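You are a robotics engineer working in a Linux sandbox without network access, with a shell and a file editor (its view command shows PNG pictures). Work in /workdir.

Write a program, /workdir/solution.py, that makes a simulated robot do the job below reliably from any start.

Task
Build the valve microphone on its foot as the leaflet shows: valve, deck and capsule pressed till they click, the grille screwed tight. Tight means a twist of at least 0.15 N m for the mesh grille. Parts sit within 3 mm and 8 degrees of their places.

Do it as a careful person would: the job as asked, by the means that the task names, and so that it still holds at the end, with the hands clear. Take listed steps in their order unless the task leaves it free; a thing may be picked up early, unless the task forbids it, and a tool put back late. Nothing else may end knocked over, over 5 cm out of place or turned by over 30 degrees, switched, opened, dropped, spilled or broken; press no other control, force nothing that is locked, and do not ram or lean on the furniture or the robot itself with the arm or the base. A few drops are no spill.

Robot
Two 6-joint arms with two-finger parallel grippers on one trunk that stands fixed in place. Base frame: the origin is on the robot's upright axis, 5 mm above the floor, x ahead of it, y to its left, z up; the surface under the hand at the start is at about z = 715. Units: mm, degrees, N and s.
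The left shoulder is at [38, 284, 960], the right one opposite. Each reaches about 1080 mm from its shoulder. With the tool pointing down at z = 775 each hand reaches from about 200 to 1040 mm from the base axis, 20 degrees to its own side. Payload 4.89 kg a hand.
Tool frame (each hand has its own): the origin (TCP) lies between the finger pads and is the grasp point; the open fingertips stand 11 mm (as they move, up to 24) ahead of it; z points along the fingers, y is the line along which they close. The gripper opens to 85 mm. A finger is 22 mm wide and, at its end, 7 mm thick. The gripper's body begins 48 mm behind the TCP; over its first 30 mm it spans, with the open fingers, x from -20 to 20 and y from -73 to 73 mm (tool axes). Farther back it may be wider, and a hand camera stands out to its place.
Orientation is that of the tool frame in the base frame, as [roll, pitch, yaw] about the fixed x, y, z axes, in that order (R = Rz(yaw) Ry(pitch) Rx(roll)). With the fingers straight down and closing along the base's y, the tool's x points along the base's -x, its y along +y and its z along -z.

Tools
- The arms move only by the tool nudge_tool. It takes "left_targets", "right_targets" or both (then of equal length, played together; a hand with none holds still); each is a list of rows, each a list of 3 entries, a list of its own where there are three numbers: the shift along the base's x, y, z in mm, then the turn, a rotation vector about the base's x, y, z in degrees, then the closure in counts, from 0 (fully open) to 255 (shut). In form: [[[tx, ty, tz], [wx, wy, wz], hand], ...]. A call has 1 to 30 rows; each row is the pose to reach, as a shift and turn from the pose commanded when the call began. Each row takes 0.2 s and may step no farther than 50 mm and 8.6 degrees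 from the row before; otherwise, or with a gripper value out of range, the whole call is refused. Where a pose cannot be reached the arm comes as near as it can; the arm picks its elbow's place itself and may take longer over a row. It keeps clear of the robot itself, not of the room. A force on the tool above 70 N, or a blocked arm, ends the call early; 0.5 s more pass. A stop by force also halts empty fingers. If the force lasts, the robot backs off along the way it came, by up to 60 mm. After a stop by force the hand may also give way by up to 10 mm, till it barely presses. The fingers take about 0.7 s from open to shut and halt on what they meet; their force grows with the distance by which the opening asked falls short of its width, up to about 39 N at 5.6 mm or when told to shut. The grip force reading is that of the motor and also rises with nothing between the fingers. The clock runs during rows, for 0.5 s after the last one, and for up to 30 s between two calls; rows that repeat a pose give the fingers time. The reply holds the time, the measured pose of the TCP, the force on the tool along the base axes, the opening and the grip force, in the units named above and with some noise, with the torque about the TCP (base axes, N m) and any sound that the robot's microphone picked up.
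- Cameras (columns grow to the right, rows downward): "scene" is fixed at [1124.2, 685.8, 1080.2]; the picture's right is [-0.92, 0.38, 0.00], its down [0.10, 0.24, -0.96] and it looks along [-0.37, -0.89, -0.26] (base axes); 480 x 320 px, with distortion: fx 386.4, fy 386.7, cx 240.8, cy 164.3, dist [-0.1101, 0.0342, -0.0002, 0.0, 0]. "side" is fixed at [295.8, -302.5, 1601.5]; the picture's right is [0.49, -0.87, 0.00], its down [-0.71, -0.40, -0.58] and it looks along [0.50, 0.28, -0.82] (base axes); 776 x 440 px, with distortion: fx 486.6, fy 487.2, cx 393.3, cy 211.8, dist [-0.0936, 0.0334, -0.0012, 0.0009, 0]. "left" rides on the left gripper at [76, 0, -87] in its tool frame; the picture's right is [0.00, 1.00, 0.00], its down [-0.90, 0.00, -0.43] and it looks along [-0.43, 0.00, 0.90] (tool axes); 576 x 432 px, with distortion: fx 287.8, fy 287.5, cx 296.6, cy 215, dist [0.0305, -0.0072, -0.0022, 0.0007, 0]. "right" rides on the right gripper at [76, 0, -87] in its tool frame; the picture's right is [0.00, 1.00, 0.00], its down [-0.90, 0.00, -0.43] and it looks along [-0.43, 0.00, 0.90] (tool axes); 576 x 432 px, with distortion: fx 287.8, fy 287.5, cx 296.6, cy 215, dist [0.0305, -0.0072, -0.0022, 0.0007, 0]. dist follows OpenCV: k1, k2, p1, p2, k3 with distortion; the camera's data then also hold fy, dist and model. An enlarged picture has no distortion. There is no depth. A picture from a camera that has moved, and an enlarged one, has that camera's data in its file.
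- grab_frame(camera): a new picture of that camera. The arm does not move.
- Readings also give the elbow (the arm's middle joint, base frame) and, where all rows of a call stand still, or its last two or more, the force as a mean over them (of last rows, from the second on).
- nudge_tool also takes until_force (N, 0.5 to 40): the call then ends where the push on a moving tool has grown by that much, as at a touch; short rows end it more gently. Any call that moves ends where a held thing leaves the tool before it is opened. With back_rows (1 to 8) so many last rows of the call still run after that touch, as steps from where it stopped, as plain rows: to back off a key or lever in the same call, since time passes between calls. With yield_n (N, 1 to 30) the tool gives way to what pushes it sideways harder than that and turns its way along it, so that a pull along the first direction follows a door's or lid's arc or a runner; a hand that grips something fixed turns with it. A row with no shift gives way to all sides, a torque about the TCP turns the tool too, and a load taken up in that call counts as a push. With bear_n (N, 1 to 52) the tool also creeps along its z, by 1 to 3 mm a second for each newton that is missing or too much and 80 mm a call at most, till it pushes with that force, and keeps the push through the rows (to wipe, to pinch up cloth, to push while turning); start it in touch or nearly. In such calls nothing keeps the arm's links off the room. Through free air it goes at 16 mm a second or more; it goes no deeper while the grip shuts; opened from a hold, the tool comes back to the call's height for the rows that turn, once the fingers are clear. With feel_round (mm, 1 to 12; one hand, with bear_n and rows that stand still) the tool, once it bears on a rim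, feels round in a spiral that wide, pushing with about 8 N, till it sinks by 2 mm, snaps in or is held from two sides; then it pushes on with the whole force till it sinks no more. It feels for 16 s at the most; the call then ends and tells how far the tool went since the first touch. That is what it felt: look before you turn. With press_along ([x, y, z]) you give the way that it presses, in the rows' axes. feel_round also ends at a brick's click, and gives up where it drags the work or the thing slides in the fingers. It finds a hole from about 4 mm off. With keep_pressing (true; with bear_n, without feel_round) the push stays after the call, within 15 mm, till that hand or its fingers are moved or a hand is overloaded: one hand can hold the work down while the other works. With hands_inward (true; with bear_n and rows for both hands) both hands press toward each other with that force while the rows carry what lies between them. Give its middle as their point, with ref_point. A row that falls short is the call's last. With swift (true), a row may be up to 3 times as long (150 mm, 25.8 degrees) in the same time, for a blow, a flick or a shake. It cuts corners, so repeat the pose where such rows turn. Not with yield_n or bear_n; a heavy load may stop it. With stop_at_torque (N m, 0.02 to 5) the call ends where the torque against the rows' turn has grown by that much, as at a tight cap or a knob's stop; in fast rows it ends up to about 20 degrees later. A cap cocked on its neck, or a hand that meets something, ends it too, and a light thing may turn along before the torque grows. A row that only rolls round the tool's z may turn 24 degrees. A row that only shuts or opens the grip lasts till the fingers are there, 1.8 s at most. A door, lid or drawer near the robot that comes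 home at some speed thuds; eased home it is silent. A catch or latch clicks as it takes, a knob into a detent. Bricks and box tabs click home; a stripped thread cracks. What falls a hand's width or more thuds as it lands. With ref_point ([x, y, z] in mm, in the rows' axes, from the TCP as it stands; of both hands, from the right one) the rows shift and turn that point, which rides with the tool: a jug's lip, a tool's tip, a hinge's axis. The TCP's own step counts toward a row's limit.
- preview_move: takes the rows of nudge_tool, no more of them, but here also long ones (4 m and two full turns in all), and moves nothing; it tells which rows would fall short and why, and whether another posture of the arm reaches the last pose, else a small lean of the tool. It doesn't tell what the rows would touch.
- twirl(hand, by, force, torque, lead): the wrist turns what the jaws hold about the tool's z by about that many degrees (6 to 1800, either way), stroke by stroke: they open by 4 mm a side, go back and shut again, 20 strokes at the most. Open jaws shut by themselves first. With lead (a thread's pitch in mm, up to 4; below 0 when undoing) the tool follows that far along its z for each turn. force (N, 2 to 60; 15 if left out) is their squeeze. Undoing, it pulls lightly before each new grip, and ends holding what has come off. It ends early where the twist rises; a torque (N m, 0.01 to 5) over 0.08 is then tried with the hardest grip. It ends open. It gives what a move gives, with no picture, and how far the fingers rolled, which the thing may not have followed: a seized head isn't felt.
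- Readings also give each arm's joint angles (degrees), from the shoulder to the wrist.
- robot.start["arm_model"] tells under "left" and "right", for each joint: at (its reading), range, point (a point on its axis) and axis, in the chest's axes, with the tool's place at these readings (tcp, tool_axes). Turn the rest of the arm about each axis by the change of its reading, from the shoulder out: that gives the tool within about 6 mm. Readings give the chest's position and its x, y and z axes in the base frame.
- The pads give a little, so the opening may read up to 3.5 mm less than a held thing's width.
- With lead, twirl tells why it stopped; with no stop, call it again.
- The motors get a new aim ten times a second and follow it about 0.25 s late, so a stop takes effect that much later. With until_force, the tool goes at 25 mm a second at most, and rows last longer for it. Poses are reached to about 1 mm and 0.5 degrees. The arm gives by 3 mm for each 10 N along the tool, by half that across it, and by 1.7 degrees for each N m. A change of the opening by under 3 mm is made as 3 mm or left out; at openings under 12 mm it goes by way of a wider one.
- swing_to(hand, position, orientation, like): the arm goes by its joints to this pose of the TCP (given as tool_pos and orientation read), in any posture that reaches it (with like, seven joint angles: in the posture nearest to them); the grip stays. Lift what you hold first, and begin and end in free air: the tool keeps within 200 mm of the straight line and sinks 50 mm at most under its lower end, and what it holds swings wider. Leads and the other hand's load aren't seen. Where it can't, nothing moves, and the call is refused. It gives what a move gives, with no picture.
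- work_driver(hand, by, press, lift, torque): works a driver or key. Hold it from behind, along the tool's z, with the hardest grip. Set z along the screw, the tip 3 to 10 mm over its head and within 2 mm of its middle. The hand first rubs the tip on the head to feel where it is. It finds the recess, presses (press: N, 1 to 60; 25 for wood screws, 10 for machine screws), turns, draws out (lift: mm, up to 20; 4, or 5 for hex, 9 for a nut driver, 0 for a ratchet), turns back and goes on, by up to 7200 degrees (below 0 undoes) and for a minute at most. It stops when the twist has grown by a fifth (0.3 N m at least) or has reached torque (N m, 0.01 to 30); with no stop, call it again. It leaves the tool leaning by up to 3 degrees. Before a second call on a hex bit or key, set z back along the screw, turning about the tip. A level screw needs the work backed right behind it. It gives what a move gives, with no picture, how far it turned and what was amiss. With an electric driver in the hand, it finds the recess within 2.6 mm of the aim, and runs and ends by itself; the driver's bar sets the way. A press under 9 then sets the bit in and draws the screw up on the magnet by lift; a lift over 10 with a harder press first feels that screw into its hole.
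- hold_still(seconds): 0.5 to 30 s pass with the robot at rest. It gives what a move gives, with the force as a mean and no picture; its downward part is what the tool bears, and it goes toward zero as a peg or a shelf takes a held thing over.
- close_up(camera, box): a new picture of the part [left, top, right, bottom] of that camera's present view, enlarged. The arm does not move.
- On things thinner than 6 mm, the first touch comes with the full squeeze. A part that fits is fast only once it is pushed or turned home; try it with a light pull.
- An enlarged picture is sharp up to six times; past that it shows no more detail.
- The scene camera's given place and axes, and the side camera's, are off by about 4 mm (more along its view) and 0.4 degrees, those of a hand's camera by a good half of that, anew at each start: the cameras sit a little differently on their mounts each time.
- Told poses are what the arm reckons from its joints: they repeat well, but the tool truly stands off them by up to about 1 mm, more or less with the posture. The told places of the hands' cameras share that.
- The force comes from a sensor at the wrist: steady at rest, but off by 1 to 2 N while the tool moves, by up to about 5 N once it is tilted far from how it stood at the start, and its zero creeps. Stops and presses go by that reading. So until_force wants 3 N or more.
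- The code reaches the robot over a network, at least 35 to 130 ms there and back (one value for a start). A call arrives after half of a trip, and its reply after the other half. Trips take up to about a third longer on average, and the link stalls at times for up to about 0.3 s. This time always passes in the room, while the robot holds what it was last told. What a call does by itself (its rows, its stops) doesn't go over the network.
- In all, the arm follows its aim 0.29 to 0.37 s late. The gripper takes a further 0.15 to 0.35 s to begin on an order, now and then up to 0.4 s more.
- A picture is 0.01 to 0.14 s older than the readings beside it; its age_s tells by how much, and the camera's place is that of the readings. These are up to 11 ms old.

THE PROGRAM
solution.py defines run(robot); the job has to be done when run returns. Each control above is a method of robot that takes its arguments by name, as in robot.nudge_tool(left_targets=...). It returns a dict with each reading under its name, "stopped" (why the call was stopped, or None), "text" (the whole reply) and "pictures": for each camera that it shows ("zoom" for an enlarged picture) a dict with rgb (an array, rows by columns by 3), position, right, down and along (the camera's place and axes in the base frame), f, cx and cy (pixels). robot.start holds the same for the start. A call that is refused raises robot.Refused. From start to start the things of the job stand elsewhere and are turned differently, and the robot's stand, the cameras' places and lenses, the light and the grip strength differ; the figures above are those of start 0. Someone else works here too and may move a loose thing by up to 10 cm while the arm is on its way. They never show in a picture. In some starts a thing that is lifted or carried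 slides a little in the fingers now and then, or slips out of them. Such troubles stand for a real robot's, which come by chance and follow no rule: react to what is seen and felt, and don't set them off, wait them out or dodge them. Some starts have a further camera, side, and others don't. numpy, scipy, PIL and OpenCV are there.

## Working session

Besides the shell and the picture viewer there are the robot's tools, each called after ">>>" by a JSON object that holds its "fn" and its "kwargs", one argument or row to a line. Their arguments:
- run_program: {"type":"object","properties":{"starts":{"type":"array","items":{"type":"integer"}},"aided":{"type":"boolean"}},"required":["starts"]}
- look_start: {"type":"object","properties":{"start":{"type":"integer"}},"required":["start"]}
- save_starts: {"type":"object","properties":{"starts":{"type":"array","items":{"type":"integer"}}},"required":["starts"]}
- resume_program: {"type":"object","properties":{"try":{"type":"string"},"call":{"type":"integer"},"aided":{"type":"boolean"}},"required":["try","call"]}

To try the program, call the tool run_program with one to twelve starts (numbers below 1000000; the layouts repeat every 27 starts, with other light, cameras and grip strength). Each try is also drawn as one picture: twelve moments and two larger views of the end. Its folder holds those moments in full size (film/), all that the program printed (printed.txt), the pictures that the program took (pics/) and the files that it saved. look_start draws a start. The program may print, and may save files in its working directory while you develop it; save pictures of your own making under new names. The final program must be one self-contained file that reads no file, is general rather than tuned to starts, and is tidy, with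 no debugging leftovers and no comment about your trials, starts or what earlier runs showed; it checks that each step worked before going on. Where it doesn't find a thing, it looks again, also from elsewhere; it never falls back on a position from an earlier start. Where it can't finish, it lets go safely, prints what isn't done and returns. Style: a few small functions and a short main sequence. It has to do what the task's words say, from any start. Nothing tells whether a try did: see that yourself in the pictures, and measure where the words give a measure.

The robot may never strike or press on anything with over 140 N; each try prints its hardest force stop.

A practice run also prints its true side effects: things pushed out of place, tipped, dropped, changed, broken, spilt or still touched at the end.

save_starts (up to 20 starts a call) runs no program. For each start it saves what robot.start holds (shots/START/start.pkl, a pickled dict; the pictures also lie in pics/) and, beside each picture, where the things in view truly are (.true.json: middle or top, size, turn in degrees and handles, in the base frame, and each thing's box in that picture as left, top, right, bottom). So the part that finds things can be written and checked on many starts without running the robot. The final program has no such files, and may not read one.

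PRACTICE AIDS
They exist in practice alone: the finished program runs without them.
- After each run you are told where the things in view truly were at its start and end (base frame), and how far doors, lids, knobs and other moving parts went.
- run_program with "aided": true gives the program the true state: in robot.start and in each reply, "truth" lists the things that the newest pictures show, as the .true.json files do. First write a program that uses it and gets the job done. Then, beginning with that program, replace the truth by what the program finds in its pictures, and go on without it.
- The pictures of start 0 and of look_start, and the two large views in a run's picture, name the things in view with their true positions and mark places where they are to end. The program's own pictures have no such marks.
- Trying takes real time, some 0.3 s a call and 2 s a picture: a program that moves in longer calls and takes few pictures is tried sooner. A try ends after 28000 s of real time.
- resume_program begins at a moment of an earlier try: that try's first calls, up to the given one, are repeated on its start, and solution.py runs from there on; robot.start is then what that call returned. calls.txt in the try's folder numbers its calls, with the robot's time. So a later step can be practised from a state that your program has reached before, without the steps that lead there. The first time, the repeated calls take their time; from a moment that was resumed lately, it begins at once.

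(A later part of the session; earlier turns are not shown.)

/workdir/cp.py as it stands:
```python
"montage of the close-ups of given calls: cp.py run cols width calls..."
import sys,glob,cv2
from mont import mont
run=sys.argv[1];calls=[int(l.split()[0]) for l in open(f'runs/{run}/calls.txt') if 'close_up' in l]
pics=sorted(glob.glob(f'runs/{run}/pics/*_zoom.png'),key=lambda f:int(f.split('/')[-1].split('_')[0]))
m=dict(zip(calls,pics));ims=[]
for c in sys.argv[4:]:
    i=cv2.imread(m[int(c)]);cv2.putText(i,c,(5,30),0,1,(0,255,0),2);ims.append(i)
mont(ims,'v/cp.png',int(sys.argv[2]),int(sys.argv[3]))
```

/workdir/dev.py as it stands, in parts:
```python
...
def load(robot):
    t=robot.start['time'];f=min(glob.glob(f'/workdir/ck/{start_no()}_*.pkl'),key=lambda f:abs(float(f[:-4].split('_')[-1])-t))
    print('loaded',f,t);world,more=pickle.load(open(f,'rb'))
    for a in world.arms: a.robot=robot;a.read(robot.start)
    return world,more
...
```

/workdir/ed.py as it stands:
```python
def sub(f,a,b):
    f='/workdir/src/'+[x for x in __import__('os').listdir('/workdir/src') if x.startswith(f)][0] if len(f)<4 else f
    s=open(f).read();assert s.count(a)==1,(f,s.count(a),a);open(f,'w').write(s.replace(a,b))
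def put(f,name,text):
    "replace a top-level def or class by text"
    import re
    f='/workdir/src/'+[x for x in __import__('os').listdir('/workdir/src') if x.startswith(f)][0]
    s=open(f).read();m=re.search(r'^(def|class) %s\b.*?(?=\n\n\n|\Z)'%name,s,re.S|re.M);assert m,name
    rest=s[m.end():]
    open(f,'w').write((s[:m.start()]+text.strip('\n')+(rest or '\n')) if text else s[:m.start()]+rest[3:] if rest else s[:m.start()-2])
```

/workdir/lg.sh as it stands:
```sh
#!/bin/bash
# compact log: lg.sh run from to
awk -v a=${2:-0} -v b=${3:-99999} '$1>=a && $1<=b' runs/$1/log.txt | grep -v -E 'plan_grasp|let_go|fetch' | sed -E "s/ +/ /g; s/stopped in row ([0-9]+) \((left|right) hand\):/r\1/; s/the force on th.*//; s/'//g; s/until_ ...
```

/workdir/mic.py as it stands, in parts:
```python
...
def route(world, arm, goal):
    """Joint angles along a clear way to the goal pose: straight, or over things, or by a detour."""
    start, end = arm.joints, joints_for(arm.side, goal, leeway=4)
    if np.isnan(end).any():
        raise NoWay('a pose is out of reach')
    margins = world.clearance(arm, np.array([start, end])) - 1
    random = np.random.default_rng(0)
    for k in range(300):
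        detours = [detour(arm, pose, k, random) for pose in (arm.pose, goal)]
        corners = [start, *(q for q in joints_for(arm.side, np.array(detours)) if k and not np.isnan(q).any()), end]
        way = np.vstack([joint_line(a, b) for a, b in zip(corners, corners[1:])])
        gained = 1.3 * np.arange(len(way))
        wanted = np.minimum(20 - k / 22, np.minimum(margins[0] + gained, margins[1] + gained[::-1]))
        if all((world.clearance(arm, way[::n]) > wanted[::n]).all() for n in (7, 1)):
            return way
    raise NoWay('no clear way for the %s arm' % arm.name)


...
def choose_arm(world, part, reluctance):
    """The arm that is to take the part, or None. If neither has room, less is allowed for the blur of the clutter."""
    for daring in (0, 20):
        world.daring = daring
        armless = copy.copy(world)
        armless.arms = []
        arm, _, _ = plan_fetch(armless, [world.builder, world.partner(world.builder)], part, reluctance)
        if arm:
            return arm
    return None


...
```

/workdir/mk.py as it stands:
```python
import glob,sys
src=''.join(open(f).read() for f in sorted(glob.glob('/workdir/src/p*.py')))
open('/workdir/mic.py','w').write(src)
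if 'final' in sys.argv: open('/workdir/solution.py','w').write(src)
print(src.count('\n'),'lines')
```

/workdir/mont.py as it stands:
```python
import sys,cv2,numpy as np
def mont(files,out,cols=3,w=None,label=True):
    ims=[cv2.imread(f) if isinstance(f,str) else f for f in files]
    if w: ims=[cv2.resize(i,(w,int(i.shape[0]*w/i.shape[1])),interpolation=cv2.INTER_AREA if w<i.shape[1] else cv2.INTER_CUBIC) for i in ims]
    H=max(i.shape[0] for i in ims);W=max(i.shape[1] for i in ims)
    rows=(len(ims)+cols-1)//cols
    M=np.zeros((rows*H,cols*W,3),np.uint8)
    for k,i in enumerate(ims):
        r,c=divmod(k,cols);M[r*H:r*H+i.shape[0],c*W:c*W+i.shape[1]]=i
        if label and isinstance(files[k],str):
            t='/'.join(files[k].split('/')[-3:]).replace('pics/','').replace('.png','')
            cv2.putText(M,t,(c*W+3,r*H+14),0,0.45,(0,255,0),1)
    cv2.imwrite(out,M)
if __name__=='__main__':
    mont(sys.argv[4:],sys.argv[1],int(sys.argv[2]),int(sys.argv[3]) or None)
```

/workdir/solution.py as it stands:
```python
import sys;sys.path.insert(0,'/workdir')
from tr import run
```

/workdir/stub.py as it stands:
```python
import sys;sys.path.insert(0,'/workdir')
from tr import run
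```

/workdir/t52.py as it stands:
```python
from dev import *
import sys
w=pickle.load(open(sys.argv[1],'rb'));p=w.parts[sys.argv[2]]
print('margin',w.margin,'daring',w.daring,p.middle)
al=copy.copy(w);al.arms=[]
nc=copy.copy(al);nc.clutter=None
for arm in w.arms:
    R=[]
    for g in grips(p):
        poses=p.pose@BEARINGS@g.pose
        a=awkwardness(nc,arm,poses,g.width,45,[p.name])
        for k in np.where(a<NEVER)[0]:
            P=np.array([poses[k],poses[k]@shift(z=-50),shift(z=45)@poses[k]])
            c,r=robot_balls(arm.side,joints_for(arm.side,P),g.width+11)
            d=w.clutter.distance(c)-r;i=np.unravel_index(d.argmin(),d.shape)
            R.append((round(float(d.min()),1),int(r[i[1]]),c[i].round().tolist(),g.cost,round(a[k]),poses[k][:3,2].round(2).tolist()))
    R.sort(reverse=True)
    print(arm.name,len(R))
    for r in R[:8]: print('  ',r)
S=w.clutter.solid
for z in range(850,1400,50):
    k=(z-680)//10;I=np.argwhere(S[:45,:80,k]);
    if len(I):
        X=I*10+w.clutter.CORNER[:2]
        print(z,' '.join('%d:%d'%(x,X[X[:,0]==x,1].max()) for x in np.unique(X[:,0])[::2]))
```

View /workdir/v/s1.png

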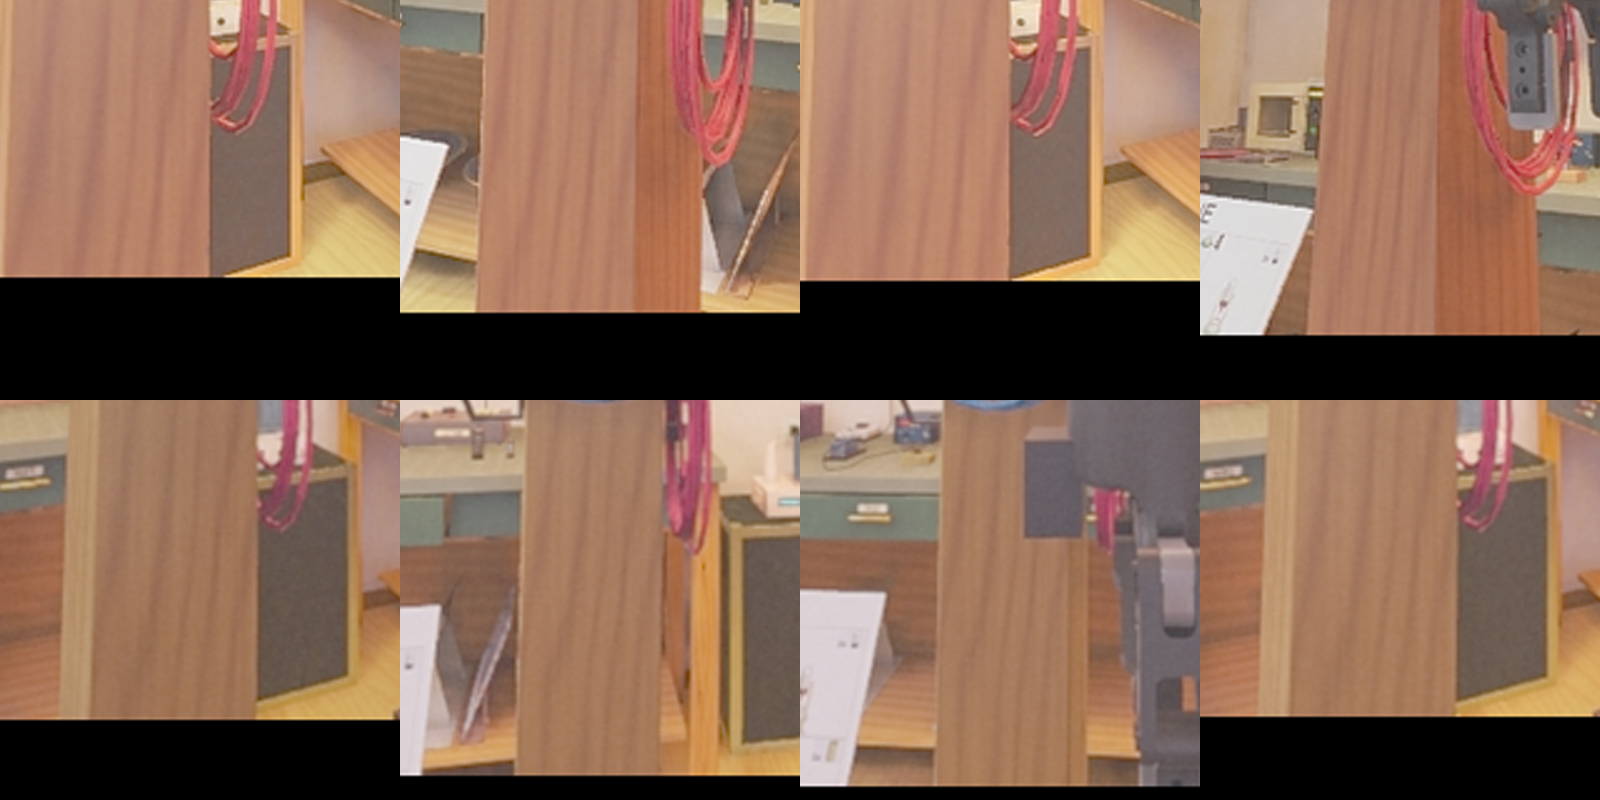

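```bash
cd /workdir && python3 - <<'EOF'
from ed import *
sub('p9','for daring in (0, 20):','for daring in (0, 20, 30, 40):')
sub('p5','''        gained = 1.3 * np.arange(len(way))
        wanted = np.minimum(20 - k / 22, np.minimum(margins[0] + gained, margins[1] + gained[::-1]))''','''        gained, enough = 1.3 * np.arange(len(way)), 20 - k / 22 + world.daring * (k < 60)
        wanted = np.minimum(enough, np.minimum(margins[0] + gained, margins[1] + gained[::-1]))''')
EOF
python3 mk.py; time python3 t37.py 114 119 124
```

```text
1906 lines
114 can r53 l30|card D30 r31 l18|valv l13|deck l9|caps l16|ring l25|tube l11|gril l20|foam l9 24s
119 can r67 l28|card l27|valv l11|deck l7|caps D30 r19 l9|ring l25|tube l10|gril l7|foam l9 15s
124 can r16|card r12|valv r8|deck r7|caps r32|ring r23|tube r35|gril r9|foam r13 11s
real	0m51.205s
user	0m50.675s
sys	0m0.163s
```

```bash
cd /workdir; W=150 ./lg.sh 102_start124 295 312; for s in 119 120 122 124 125; do echo == $s; grep -E "=====|heard|reseat| screw| press| insert" runs/102_start$s/log.txt | grep -B2 -A2 "pop" | sed -E "s/ +/ /g" | cut -c1-140; done
```

```text
 296 466.3 check_seat right valve 2.50
 297 466.3 fit#61 check_seat valve 1 0.83 [-1.48 -0.38 2.52] [-0.02 1.34 -0.] sw -0.03
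 298 467.5 CHECKPOINT deck MB 266 real 628
 298 467.5 ===== deck
 298 467.5 examine right deck
 304 481.6 fit#63 fit_nearby deck 2 0.66 [-0.14 0.09 0.23] [0.65 -0.19 0.] sw 0.24
 304 481.6 fit#65 fit_nearby deck 2 0.58 [0.17 0.08 -0.37] [-0.89 -0.16 -0.] sw -0.04
 304 481.6 fit#67 examine deck 2 0.66 [-0. 0.03 -0.01] [-0. -0. 0.] sw 0.23
 304 481.6 pick right deck grip(tilt 0 cost 7) 1.00
 307 485.5 fit#68 pick deck 1 0.94 [-0.14 -0.19 0.02] [0. -0. 0.] sw 0.33
 307 485.5 fit#70 pick deck 3 0.76 [-0.05 -0.15 -0.15] [0. -0. 0.] sw 0.43
 310 491.7 !! Lost the fingers missed the deck 
 310 491.7 empty_hands
== 119
 707 1116.4 insert left
 727 1155.4 screw left grille
 786 1308.9 > heard: pop l {} [759.0, -124.3, 943.8] F [0.7, 0.5, 1.9] M [-0.15, -0.04, -0.04] w 49.9 
 788 1312.2 > heard: snap l {} [759.0, -124.4, 943.8] F [-0.2, 1.4, 0.1] M [-0.2, -0.06, -0.02] w 85.2 
 814 1346.9 ===== foam
== 120
 463 748.7 ===== grille
 478 784.3 insert left
 487 792.9 > heard: pop l {'until_force': 4} [820.7, 339.4, 912.3] F [-0.1, 0.3, 0.1] M [-0.06, -0.04, 0.01] w 46.0 stopped in row 5 (left h
 488 794.4 > heard: snap l {} [820.6, 339.4, 910.4] F [0.0, 0.3, 0.0] M [-0.08, 0.02, 0.0] w 48.8 
 494 801.3 screw left grille
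== 122
 397 698.2 ===== grille
 410 722.5 insert left
 419 732.5 > heard: pop l {'until_force': 4} [770.6, -175.0, 918.9] F [0.7, -0.1, 0.7] M [0.05, 0.09, -0.02] w 48.3 stopped in row 5 (left h
 420 734.0 > heard: snap l {} [770.6, -175.2, 917.5] F [0.5, -0.1, -0.4] M [0.03, 0.04, 0.0] w 52.0 
 426 741.2 screw left grille
 522 946.5 > heard: pop l {'bear_n': 14} [769.6, -175.9, 936.2] F [-2.4, 2.2, 15.7] M [0.13, 0.09, 0.12] w 48.3 
 523 948.9 > heard: snap l {} [769.5, -175.8, 936.2] F [1.6, 0.4, -0.3] M [-0.02, 0.2, -0.01] w 85.1 
 547 980.4 ===== foam
== 124
 524 824.0 ===== grille
 538 853.8 insert right
 547 862.5 > heard: pop r {'until_force': 4} [806.1, -251.8, 912.5] F [0.2, 0.0, -0.5] M [0.03, 0.02, 0.02] w 45.6 stopped in row 6 (right h
 548 864.1 > heard: snap r {} [806.0, -251.9, 911.3] F [0.0, -0.5, 0.4] M [0.07, -0.01, 0.02] w 49.3 
 554 871.0 screw right grille
== 125
 372 590.9 ===== grille
 387 627.0 insert left
 396 636.6 > heard: pop l {'until_force': 4} [753.6, -60.1, 910.6] F [0.6, 0.5, 0.9] M [-0.01, 0.09, 0.03] w 50.7 stopped in row 7 (left han
 397 638.2 > heard: snap l {} [753.5, -60.1, 908.4] F [0.6, 0.1, 0.8] M [0.02, 0.09, 0.03] w 53.5 
 403 645.7 screw left grille
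 459 776.1 > heard: pop l {'bear_n': 14} [753.6, -60.2, 928.4] F [-0.1, 3.0, 13.1] M [-0.07, 0.24, 0.26] w 50.7 
 460 777.9 > heard: snap l {} [753.6, -60.2, 928.4] F [0.8, 0.3, 0.8] M [-0.02, 0.11, 0.05] w 85.1 
 470 790.8 ===== foam
```

```bash
cd /workdir && W=150 ./lg.sh 102_start124 310 400 | head -20; grep -n "right 1\|left 1\|right 0\|left 0" runs/102_start124/log.txt | head -2 | cut -c1-500; python3 - <<'EOF'
from dev import *
w=pickle.load(open('runs/102_start124/w310.pkl','rb'));print(w.parts['deck'].pose,w.builder.pose,w.builder.width,w.size,w.table)
EOF
python3 cp.py 102_start124 3 420 301 304 307
```

```text
 310 491.7 !! Lost the fingers missed the deck 
 310 491.7 empty_hands
 314 497.2 find_parts
 389 550.8 = 1.00
 389 550.8 ===== deck
 390 582.7 examine right deck
 397 601.3 fit#72 fit_nearby deck 2 0.88 [-0.21 0.45 -0.39] [0.07 -0.17 0.] sw 0.06
 397 601.3 fit#74 fit_nearby deck 2 0.79 [0.22 0.47 0.31] [-0.11 -0.23 -0.] sw -0.08
 397 601.3 fit#76 examine deck 2 0.88 [-0. -0.02 -0.08] [-0. -0. 0.] sw 0.06
 397 601.3 pick right deck grip(tilt 0 cost 7) 1.00
 400 609.7 fit#77 pick deck 1 0.89 [0.04 -0.28 -0.05] [0. 0. 0.] sw 0.04
 400 609.7 fit#79 pick deck 3 0.87 [0.01 -0.09 -0.06] [0. -0. 0.] sw 0.05
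11: 203  279.4  right 0.9677830937407415 {'foot': [807.0, -252.0, 805.0], 'ring': [639.0, -115.0, 734.0], 'foam': [683.0, -361.0, 766.0], 'can': [966.0, -396.0, 751.0], 'grille': [572.0, -223.0, 753.0], 'deck': [851.0, -130.0, 737.0], 'holder': [904.0, -359.0, 745.0], 'valve': [910.0, -257.0, 761.0], 'capsule': [1043.0, -152.0, 737.0], 'card': [1039.0, -279.0, 735.0], 'tube': [552.0, -309.0, 751.0]}
[[  -0.92    0.39    0.    851.67]
 [  -0.39   -0.92    0.   -129.48]
 [   0.      0.      1.    728.51]
 [   0.      0.      0.      1.  ]] [[   0.37    0.93    0.    852.1 ]
 [   0.93   -0.37   -0.   -129.1 ]
 [   0.      0.     -1.    754.9 ]
 [   0.      0.      0.      1.  ]] 0.0 0.9677830937407415 728.3227377374405
```

View /workdir/runs/102_start124/film.png

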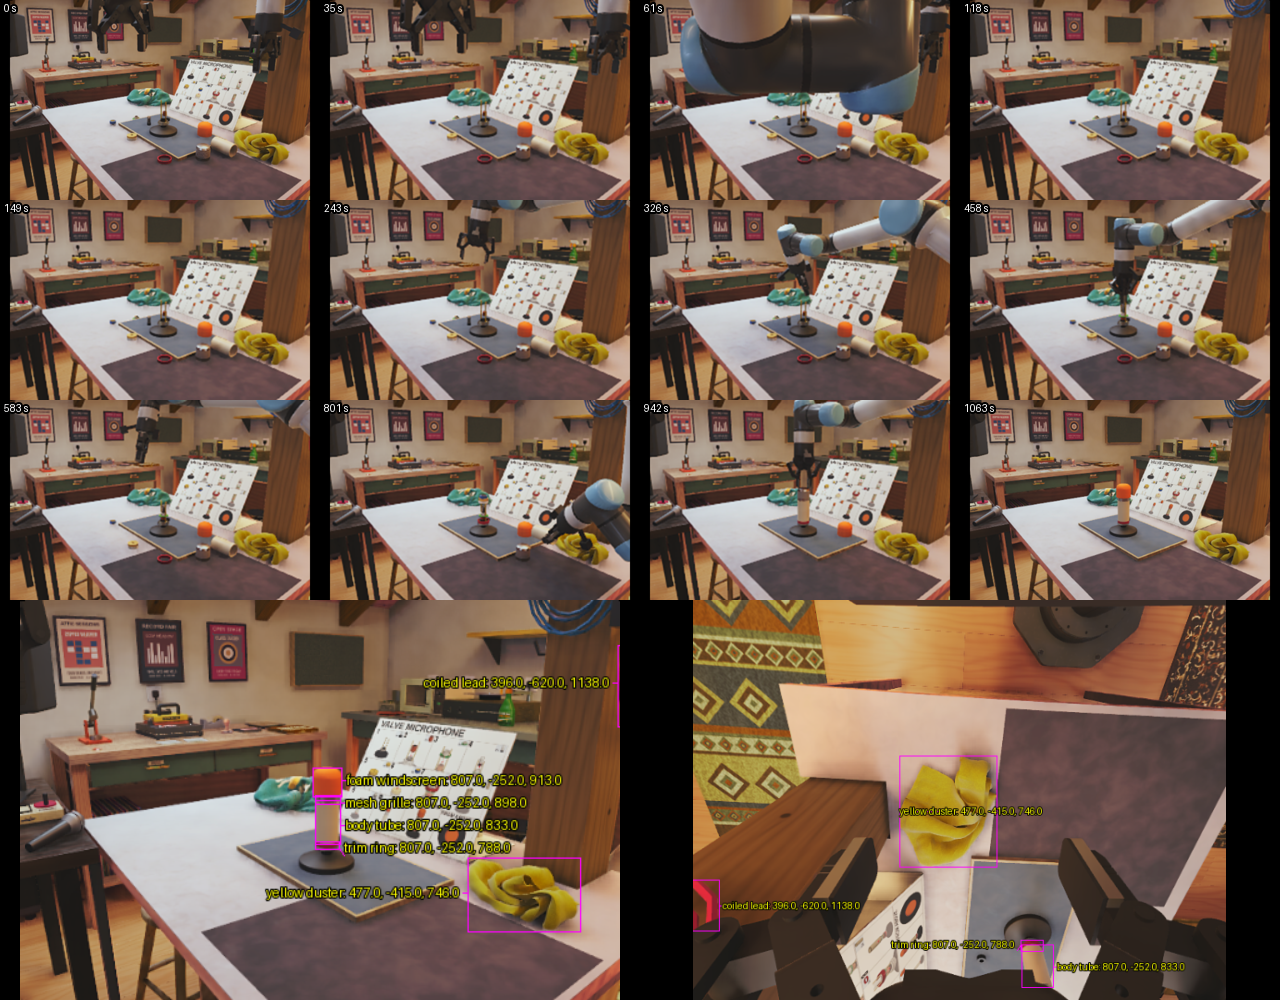

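```bash
cd /workdir && mkdir -p bak/c16 && cp src/*.py bak/c16/ && cp stub.py solution.py && ls CK && df -h . | tail -1
```

```text
CK
/dev/vda        252G   42G   40G  52% /
```

>>> {"fn": "run_program", "kwargs": {
  "starts": [114,119,124,126,127,128,129,130,131,132]
}}

```text
start 114: the program ran to its end; ended at 3010 s after 2113 calls; force stops 0; side effects: none; picture: runs/103_start114/film.png
truly, at the start (base frame, mm): transformer can middle [966.0, -173.0, 752.0], turned -83.0 degrees; round circuit card middle [962.0, -222.0, 749.0], turned -167.0 degrees; trim ring middle [498.0, -75.0, 734.0], turned -8.0 degrees; body tube middle [620.0, -146.0, 782.0], turned 153.0 degrees; foam windscreen middle [672.0, -38.0, 767.0], turned 104.0 degrees; miniature valve middle [910.0, -92.0, 764.0], turned 177.0 degrees; capsule deck middle [890.0, 43.0, 738.0], turned -170.0 degrees; microphone capsule middle [832.0, -189.0, 751.0], turned 1.0 degrees; mesh grille middle [554.0, 44.0, 753.0], turned -96.0 degrees; coiled lead middle [390.0, -450.0, 1139.0], turned -93.0 degrees; yellow duster middle [471.0, -245.0, 747.0], its own corners [[377.0, -241.0, 730.0], [483.0, -232.0, 730.0], [563.0, -318.0, 730.0], [386.0, -306.0, 730.0]], 30% lying open
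truly, at the end (base frame, mm): transformer can middle [803.0, -85.0, 801.0], turned -13.0 degrees; round circuit card middle [803.0, -86.0, 818.0], turned 176.0 degrees; trim ring middle [803.0, -86.0, 789.0], turned -12.0 degrees; body tube middle [804.0, -86.0, 835.0], turned 162.0 degrees; foam windscreen middle [672.0, -38.0, 767.0], turned 104.0 degrees; miniature valve middle [802.0, -85.0, 837.0], turned -154.0 degrees; capsule deck middle [803.0, -86.0, 875.0], turned 176.0 degrees; microphone capsule middle [803.0, -86.0, 886.0], turned -1.0 degrees; mesh grille middle [554.0, 44.0, 753.0], turned -96.0 degrees; coiled lead middle [390.0, -450.0, 1139.0], turned -93.0 degrees; yellow duster middle [471.0, -245.0, 747.0], its own corners [[377.0, -241.0, 730.0], [483.0, -232.0, 730.0], [563.0, -318.0, 730.0], [386.0, -306.0, 730.0]], 30% lying open
Mishap: the grille cannot be gripped where it seems to be
Mishap: the grille is nowhere to be seen
Mishap: the grille is nowhere to be seen
Mishap: the grille is nowhere to be seen
Mishap: the grille is nowhere to be seen
Mishap: the grille is nowhere to be seen
Mishap: the grille is nowhere to be seen
Mishap: the grille is nowhere to be seen
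Mishap: the grille is nowhere to be seen
Stopped, because the grille is nowhere to be seen. Not built in: grille, foam.
built 7 t 3009.9 real 4654 tube@470 gril@498 MB 399

start 119: the program ran to its end; ended at 1126 s after 653 calls; force stops 0; side effects: none; picture: runs/103_start119/film.png
truly, at the start (base frame, mm): transformer can middle [966.0, -25.0, 741.0], turned -5.0 degrees; round circuit card middle [947.0, -170.0, 748.0], turned 169.0 degrees; trim ring middle [616.0, -25.0, 746.0], turned -130.0 degrees; body tube middle [655.0, -203.0, 785.0], turned -94.0 degrees; foam windscreen middle [582.0, -134.0, 768.0], turned 88.0 degrees; miniature valve middle [861.0, -130.0, 764.0], turned 176.0 degrees; capsule deck middle [731.0, -22.0, 747.0], turned 18.0 degrees; microphone capsule middle [1013.0, -162.0, 740.0], turned -138.0 degrees; mesh grille middle [503.0, -124.0, 756.0], turned -77.0 degrees; yellow duster middle [427.0, -280.0, 747.0], its own corners [[333.0, -274.0, 731.0], [439.0, -266.0, 731.0], [518.0, -353.0, 731.0], [341.0, -339.0, 731.0]], 30% lying open; coiled lead middle [343.0, -483.0, 1140.0], turned -94.0 degrees; microphone foot middle [759.0, -123.0, 811.0], turned 176.0 degrees
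truly, at the end (base frame, mm): transformer can middle [759.0, -123.0, 805.0], turned -41.0 degrees; round circuit card middle [759.0, -123.0, 823.0], turned 175.0 degrees; trim ring middle [759.0, -123.0, 792.0], turned -132.0 degrees; body tube middle [759.0, -123.0, 841.0], turned -91.0 degrees; foam windscreen middle [759.0, -123.0, 926.0], turned 94.0 degrees; miniature valve middle [759.0, -123.0, 843.0], turned -152.0 degrees; capsule deck middle [759.0, -123.0, 884.0], turned -5.0 degrees; microphone capsule middle [759.0, -123.0, 896.0], turned -158.0 degrees; mesh grille middle [759.0, -123.0, 911.0], turned 82.0 degrees; coiled lead middle [343.0, -483.0, 1140.0], turned -94.0 degrees
Mishap: the can slipped out of the fingers
built 9 t 1126.4 real 1406 gril@506 foam@617 MB 287

start 124: the program ran to its end; ended at 968 s after 599 calls; force stops 0; side effects: none; picture: runs/103_start124/film.png
truly, at the start (base frame, mm): transformer can middle [966.0, -396.0, 751.0], turned -92.0 degrees; round circuit card middle [1040.0, -279.0, 735.0], turned -41.0 degrees; trim ring middle [639.0, -115.0, 733.0], turned 122.0 degrees; body tube middle [552.0, -309.0, 751.0], turned -93.0 degrees; foam windscreen middle [683.0, -360.0, 765.0], turned -173.0 degrees; miniature valve middle [910.0, -257.0, 762.0], turned 177.0 degrees; capsule deck middle [852.0, -129.0, 737.0], turned -121.0 degrees; microphone capsule middle [1043.0, -152.0, 738.0], turned -12.0 degrees; mesh grille middle [572.0, -222.0, 753.0], turned 168.0 degrees; yellow duster middle [477.0, -415.0, 746.0], its own corners [[383.0, -411.0, 729.0], [489.0, -402.0, 729.0], [569.0, -487.0, 729.0], [392.0, -476.0, 729.0]], 30% lying open; coiled lead middle [396.0, -620.0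, 1138.0], turned -93.0 degrees
truly, at the end (base frame, mm): transformer can middle [806.0, -252.0, 799.0], turned -45.0 degrees; round circuit card middle [806.0, -252.0, 817.0], turned -3.0 degrees; trim ring middle [806.0, -251.0, 788.0], turned -153.0 degrees; body tube middle [806.0, -252.0, 833.0], turned -79.0 degrees; foam windscreen middle [807.0, -252.0, 913.0], turned -170.0 degrees; miniature valve middle [806.0, -252.0, 835.0], turned -87.0 degrees; capsule deck middle [807.0, -252.0, 873.0], turned -4.0 degrees; microphone capsule middle [807.0, -252.0, 884.0], turned -89.0 degrees; mesh grille middle [807.0, -252.0, 898.0], turned 168.0 degrees; coiled lead middle [396.0, -620.0, 1138.0], turned -93.0 degrees; yellow duster middle [477.0, -415.0, 746.0], its own corners [[383.0, -411.0, 729.0], [489.0, -402.0, 729.0], [569.0, -487.0, 729.0], [392.0, -476.0, 729.0]], 30% lying open
Mishap: the fingers missed the can
built 9 t 967.6 real 1290 gril@468 foam@565 MB 289

start 126: the program ran to its end; ended at 973 s after 537 calls; force stops 0; side effects: none; picture: runs/103_start126/film.png
truly, at the start (base frame, mm): transformer can middle [931.0, 420.0, 735.0], turned -139.0 degrees; round circuit card middle [1023.0, 396.0, 731.0], turned -67.0 degrees; trim ring middle [698.0, 152.0, 740.0], turned -155.0 degrees; body tube middle [658.0, 71.0, 766.0], turned 42.0 degrees; foam windscreen middle [874.0, 33.0, 761.0], turned -39.0 degrees; miniature valve middle [959.0, 273.0, 758.0], turned -138.0 degrees; capsule deck middle [1053.0, 319.0, 744.0], turned 60.0 degrees; microphone capsule middle [851.0, 366.0, 734.0], turned -58.0 degrees; mesh grille middle [733.0, 41.0, 760.0], turned -139.0 degrees; yellow duster middle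 [765.0, -151.0, 742.0], its own corners [[696.0, -215.0, 725.0], [764.0, -133.0, 725.0], [881.0, -135.0, 725.0], [749.0, -254.0, 725.0]], 30% lying open; coiled lead middle [855.0, -351.0, 1134.0], turned -48.0 degrees; microphone foot middle [879.0, 200.0, 802.0], turned -138.0 degrees
truly, at the end (base frame, mm): transformer can middle [880.0, 199.0, 796.0], turned 98.0 degrees; round circuit card middle [880.0, 199.0, 814.0], turned -138.0 degrees; trim ring middle [880.0, 199.0, 784.0], turned -129.0 degrees; body tube middle [880.0, 200.0, 831.0], turned 35.0 degrees; foam windscreen middle [880.0, 200.0, 913.0], turned -37.0 degrees; miniature valve middle [880.0, 199.0, 832.0], turned -84.0 degrees; capsule deck middle [880.0, 200.0, 872.0], turned 42.0 degrees; microphone capsule middle [880.0, 200.0, 883.0], turned -59.0 degrees; mesh grille middle [880.0, 200.0, 898.0], turned 100.0 degrees; coiled lead middle [855.0, -351.0, 1134.0], turned -48.0 degrees
built 9 t 973.0 real 1305 gril@406 foam@502 MB 252

start 127: the program ran to its end; ended at 980 s after 613 calls; force stops 0; side effects: none; picture: runs/103_start127/film.png
truly, at the start (base frame, mm): transformer can middle [999.0, 49.0, 736.0], turned -40.0 degrees; round circuit card middle [992.0, 118.0, 730.0], turned 118.0 degrees; trim ring middle [604.0, -100.0, 727.0], turned -151.0 degrees; body tube middle [665.0, -37.0, 768.0], turned -175.0 degrees; foam windscreen middle [792.0, -172.0, 751.0], turned 122.0 degrees; miniature valve middle [871.0, 70.0, 748.0], turned -128.0 degrees; capsule deck middle [763.0, 117.0, 729.0], turned -132.0 degrees; microphone capsule middle [898.0, -125.0, 735.0], turned -66.0 degrees; mesh grille middle [646.0, -196.0, 744.0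], turned 44.0 degrees; yellow duster middle [750.0, -379.0, 731.0], its own corners [[693.0, -454.0, 714.0], [746.0, -361.0, 714.0], [862.0, -344.0, 714.0], [752.0, -483.0, 714.0]], 30% lying open; coiled lead middle [873.0, -562.0, 1123.0], turned -38.0 degrees; microphone foot middle [805.0, -14.0, 793.0], turned -128.0 degrees
truly, at the end (base frame, mm): transformer can middle [806.0, -15.0, 787.0], turned 34.0 degrees; round circuit card middle [806.0, -14.0, 806.0], turned 52.0 degrees; trim ring middle [806.0, -14.0, 775.0], turned 119.0 degrees; body tube middle [806.0, -14.0, 823.0], turned -175.0 degrees; foam windscreen middle [806.0, -14.0, 907.0], turned 120.0 degrees; miniature valve middle [806.0, -14.0, 825.0], turned 152.0 degrees; capsule deck middle [806.0, -15.0, 865.0], turned -128.0 degrees; microphone capsule middle [806.0, -15.0, 877.0], turned -62.0 degrees; mesh grille middle [806.0, -15.0, 892.0], turned -149.0 degrees
Mishap: the foam slipped out of the fingers
built 9 t 979.5 real 1243 gril@392 foam@485 MB 288

start 128: the program ran to its end; ended at 1045 s after 563 calls; force stops 0; side effects: none; picture: runs/103_start128/film.png
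truly, at the start (base frame, mm): transformer can middle [777.0, 280.0, 739.0], turned -68.0 degrees; round circuit card middle [1106.0, 247.0, 748.0], turned -115.0 degrees; trim ring middle [809.0, 129.0, 746.0], turned 136.0 degrees; body tube middle [655.0, 223.0, 751.0], turned -137.0 degrees; foam windscreen middle [885.0, 77.0, 766.0], turned -137.0 degrees; miniature valve middle [948.0, 278.0, 763.0], turned -137.0 degrees; capsule deck middle [964.0, 101.0, 750.0], turned -118.0 degrees; microphone capsule middle [974.0, 434.0, 738.0], turned 55.0 degrees; mesh grille middle [702.0, 14.0, 751.0], turned -53.0 degrees; yellow duster middle [763.0, -142.0, 746.0], its own corners [[695.0, -207.0, 729.0], [762.0, -124.0, 729.0], [879.0, -125.0, 729.0], [749.0, -246.0, 729.0]], 30% lying open; coiled lead middle [856.0, -342.0, 1138.0], turned -47.0 degrees; microphone foot middle [874.0, 209.0, 805.0], turned -137.0 degrees
truly, at the end (base frame, mm): transformer can middle [874.0, 208.0, 800.0], turned -135.0 degrees; round circuit card middle [873.0, 208.0, 817.0], turned 42.0 degrees; trim ring middle [874.0, 208.0, 788.0], turned 128.0 degrees; body tube middle [874.0, 208.0, 833.0], turned 102.0 degrees; foam windscreen middle [874.0, 208.0, 912.0], turned -129.0 degrees; miniature valve middle [873.0, 208.0, 835.0], turned -52.0 degrees; capsule deck middle [874.0, 208.0, 873.0], turned -138.0 degrees; microphone capsule middle [874.0, 208.0, 884.0], turned 56.0 degrees; mesh grille middle [874.0, 208.0, 898.0], turned -180.0 degrees
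built 9 t 1045.4 real 1480 gril@435 foam@528 MB 256

start 129: the program ran to its end; ended at 900 s after 528 calls; force stops 0; side effects: none; picture: runs/103_start129/film.png
truly, at the start (base frame, mm): transformer can middle [1054.0, 147.0, 736.0], turned 12.0 degrees; round circuit card middle [890.0, 286.0, 732.0], turned 121.0 degrees; trim ring middle [697.0, 135.0, 727.0], turned 63.0 degrees; body tube middle [668.0, 10.0, 757.0], turned 131.0 degrees; foam windscreen middle [882.0, 20.0, 752.0], turned -135.0 degrees; miniature valve middle [931.0, 221.0, 748.0], turned -135.0 degrees; capsule deck middle [774.0, 212.0, 731.0], turned -50.0 degrees; microphone capsule middle [918.0, 59.0, 735.0], turned 38.0 degrees; mesh grille middle [759.0, 22.0, 751.0], turned 36.0 degrees; yellow duster middle [765.0, -204.0, 731.0], its own corners [[700.0, -272.0, 714.0], [763.0, -186.0, 714.0], [880.0, -183.0, 714.0], [754.0, -308.0, 714.0]], 30% lying open; coiled lead middle [865.0, -400.0, 1123.0], turned -45.0 degrees
truly, at the end (base frame, mm): transformer can middle [862.0, 151.0, 788.0], turned 60.0 degrees; round circuit card middle [862.0, 151.0, 807.0], turned 45.0 degrees; trim ring middle [862.0, 151.0, 776.0], turned -63.0 degrees; body tube middle [863.0, 151.0, 824.0], turned 130.0 degrees; foam windscreen middle [862.0, 151.0, 909.0], turned -125.0 degrees; miniature valve middle [862.0, 151.0, 826.0], turned 174.0 degrees; capsule deck middle [863.0, 151.0, 867.0], turned -135.0 degrees; microphone capsule middle [863.0, 151.0, 879.0], turned 17.0 degrees; mesh grille middle [863.0, 151.0, 894.0], turned -62.0 degrees
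built 9 t 899.9 real 1142 gril@394 foam@495 MB 254

start 130: the program ran to its end; ended at 975 s after 543 calls; force stops 0; side effects: none; picture: runs/103_start130/film.png
truly, at the start (base frame, mm): transformer can middle [1028.0, -338.0, 738.0], turned 148.0 degrees; round circuit card middle [998.0, -210.0, 732.0], turned -13.0 degrees; trim ring middle [742.0, -115.0, 730.0], turned 77.0 degrees; body tube middle [540.0, -266.0, 766.0], turned 144.0 degrees; foam windscreen middle [714.0, -404.0, 762.0], turned 175.0 degrees; miniature valve middle [912.0, -317.0, 758.0], turned 175.0 degrees; capsule deck middle [974.0, -468.0, 745.0], turned 180.0 degrees; microphone capsule middle [836.0, -177.0, 734.0], turned -87.0 degrees; mesh grille middle [597.0, -365.0, 761.0], turned -97.0 degrees; coiled lead middle [383.0, -660.0, 1135.0], turned -95.0 degrees; yellow duster middle [471.0, -458.0, 742.0], its own corners [[378.0, -450.0, 726.0], [484.0, -445.0, 726.0], [561.0, -533.0, 726.0], [384.0, -516.0, 726.0]], 30% lying open
truly, at the end (base frame, mm): transformer can middle [810.0, -307.0, 796.0], turned 143.0 degrees; round circuit card middle [809.0, -308.0, 814.0], turned -7.0 degrees; trim ring middle [810.0, -308.0, 784.0], turned 76.0 degrees; body tube middle [810.0, -308.0, 831.0], turned 127.0 degrees; foam windscreen middle [809.0, -306.0, 912.0], turned -160.0 degrees; miniature valve middle [809.0, -308.0, 832.0], turned 151.0 degrees; capsule deck middle [809.0, -308.0, 871.0], turned 173.0 degrees; microphone capsule middle [809.0, -308.0, 883.0], turned -88.0 degrees; mesh grille middle [809.0, -308.0, 897.0], turned 59.0 degrees; coiled lead middle [383.0, -660.0, 1135.0], turned -95.0 degrees; yellow duster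 middle [471.0, -458.0, 742.0], its own corners [[378.0, -450.0, 726.0], [484.0, -445.0, 726.0], [561.0, -533.0, 726.0], [384.0, -516.0, 726.0]], 30% lying open
built 9 t 974.6 real 1290 gril@416 foam@508 MB 254

start 131: the program ran to its end; ended at 1479 s after 875 calls; force stops 0; side effects: none; picture: runs/103_start131/film.png
truly, at the start (base frame, mm): transformer can middle [714.0, -119.0, 741.0], turned 78.0 degrees; round circuit card middle [870.0, -50.0, 731.0], turned -109.0 degrees; trim ring middle [572.0, -223.0, 733.0], turned -15.0 degrees; body tube middle [557.0, -397.0, 741.0], turned -52.0 degrees; foam windscreen middle [727.0, -345.0, 756.0], turned -141.0 degrees; miniature valve middle [805.0, -155.0, 753.0], turned -141.0 degrees; capsule deck middle [940.0, -126.0, 726.0], turned -62.0 degrees; microphone capsule middle [854.0, -358.0, 727.0], turned 79.0 degrees; mesh grille middle [501.0, -270.0, 749.0], turned 71.0 degrees; yellow duster middle [591.0, -559.0, 734.0], its own corners [[519.0, -619.0, 718.0], [591.0, -541.0, 718.0], [708.0, -550.0, 718.0], [569.0, -661.0, 718.0]], 30% lying open; coiled lead middle [669.0, -765.0, 1127.0], turned -51.0 degrees; microphone foot middle [728.0, -218.0, 798.0], turned -141.0 degrees; microphone job board middle [742.0, -236.0, 723.0], turned -141.0 degrees; microphone leaflet middle [988.0, -453.0, 850.0], turned -141.0 degrees; capsule holder middle [864.0, -228.0, 735.0], turned -141.0 degrees
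truly, at the end (base frame, mm): transformer can middle [728.0, -218.0, 792.0], turned 137.0 degrees; round circuit card middle [728.0, -217.0, 810.0], turned -142.0 degrees; trim ring middle [727.0, -217.0, 780.0], turned -38.0 degrees; body tube middle [727.0, -217.0, 828.0], turned -100.0 degrees; foam windscreen middle [728.0, -217.0, 912.0], turned -142.0 degrees; miniature valve middle [728.0, -217.0, 829.0], turned -5.0 degrees; capsule deck middle [728.0, -217.0, 870.0], turned -142.0 degrees; microphone capsule middle [728.0, -217.0, 882.0], turned 78.0 degrees; mesh grille middle [728.0, -217.0, 897.0], turned 17.0 degrees; coiled lead middle [669.0, -765.0, 1127.0], turned -51.0 degrees; yellow duster middle [591.0, -559.0, 734.0], its own corners [[519.0, -619.0, 718.0], [591.0, -541.0, 718.0], [708.0, -550.0, 718.0], [569.0, -661.0, 718.0]], 30% lying open
Mishap: the can slipped out of the fingers
Mishap: the can slipped out of the fingers
built 9 t 1478.5 real 2089 gril@644 foam@841 MB 314

start 132: the program ran to its end; ended at 977 s after 575 calls; force stops 0; side effects: none; picture: runs/103_start132/film.png
truly, at the start (base frame, mm): transformer can middle [812.0, 48.0, 740.0], turned 1.0 degrees; round circuit card middle [799.0, 94.0, 737.0], turned -133.0 degrees; trim ring middle [482.0, -57.0, 735.0], turned -115.0 degrees; body tube middle [569.0, -63.0, 784.0], turned -87.0 degrees; foam windscreen middle [638.0, -172.0, 768.0], turned 173.0 degrees; miniature valve middle [863.0, -65.0, 764.0], turned -179.0 degrees; capsule deck middle [1013.0, 8.0, 739.0], turned 136.0 degrees; microphone capsule middle [824.0, -180.0, 752.0], turned 68.0 degrees; mesh grille middle [525.0, -130.0, 755.0], turned 89.0 degrees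; coiled lead middle [377.0, -459.0, 1140.0], turned -89.0 degrees; yellow duster middle [444.0, -249.0, 747.0], its own corners [[350.0, -251.0, 731.0], [455.0, -235.0, 731.0], [541.0, -315.0, 731.0], [363.0, -315.0, 731.0]], 30% lying open; microphone foot middle [762.0, -66.0, 808.0], turned -179.0 degrees; microphone job board middle [763.0, -89.0, 736.0], turned -179.0 degrees
truly, at the end (base frame, mm): transformer can middle [762.0, -65.0, 802.0], turned -4.0 degrees; round circuit card middle [762.0, -66.0, 820.0], turned 0.0 degrees; trim ring middle [762.0, -66.0, 791.0], turned -125.0 degrees; body tube middle [762.0, -65.0, 837.0], turned -93.0 degrees; foam windscreen middle [762.0, -66.0, 917.0], turned 174.0 degrees; miniature valve middle [762.0, -66.0, 838.0], turned -145.0 degrees; capsule deck middle [762.0, -66.0, 877.0], turned -180.0 degrees; microphone capsule middle [762.0, -66.0, 888.0], turned 66.0 degrees; mesh grille middle [762.0, -66.0, 903.0], turned 172.0 degrees; coiled lead middle [377.0, -459.0, 1140.0], turned -89.0 degrees; yellow duster middle [444.0, -249.0, 747.0], its own corners [[350.0, -251.0, 731.0], [455.0, -235.0, 731.0], [541.0, -315.0, 731.0], [363.0, -315.0, 731.0]], 30% lying open
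Mishap: the tube is not where it was
built 9 t 976.8 real 1263 gril@466 foam@540 MB 280
```

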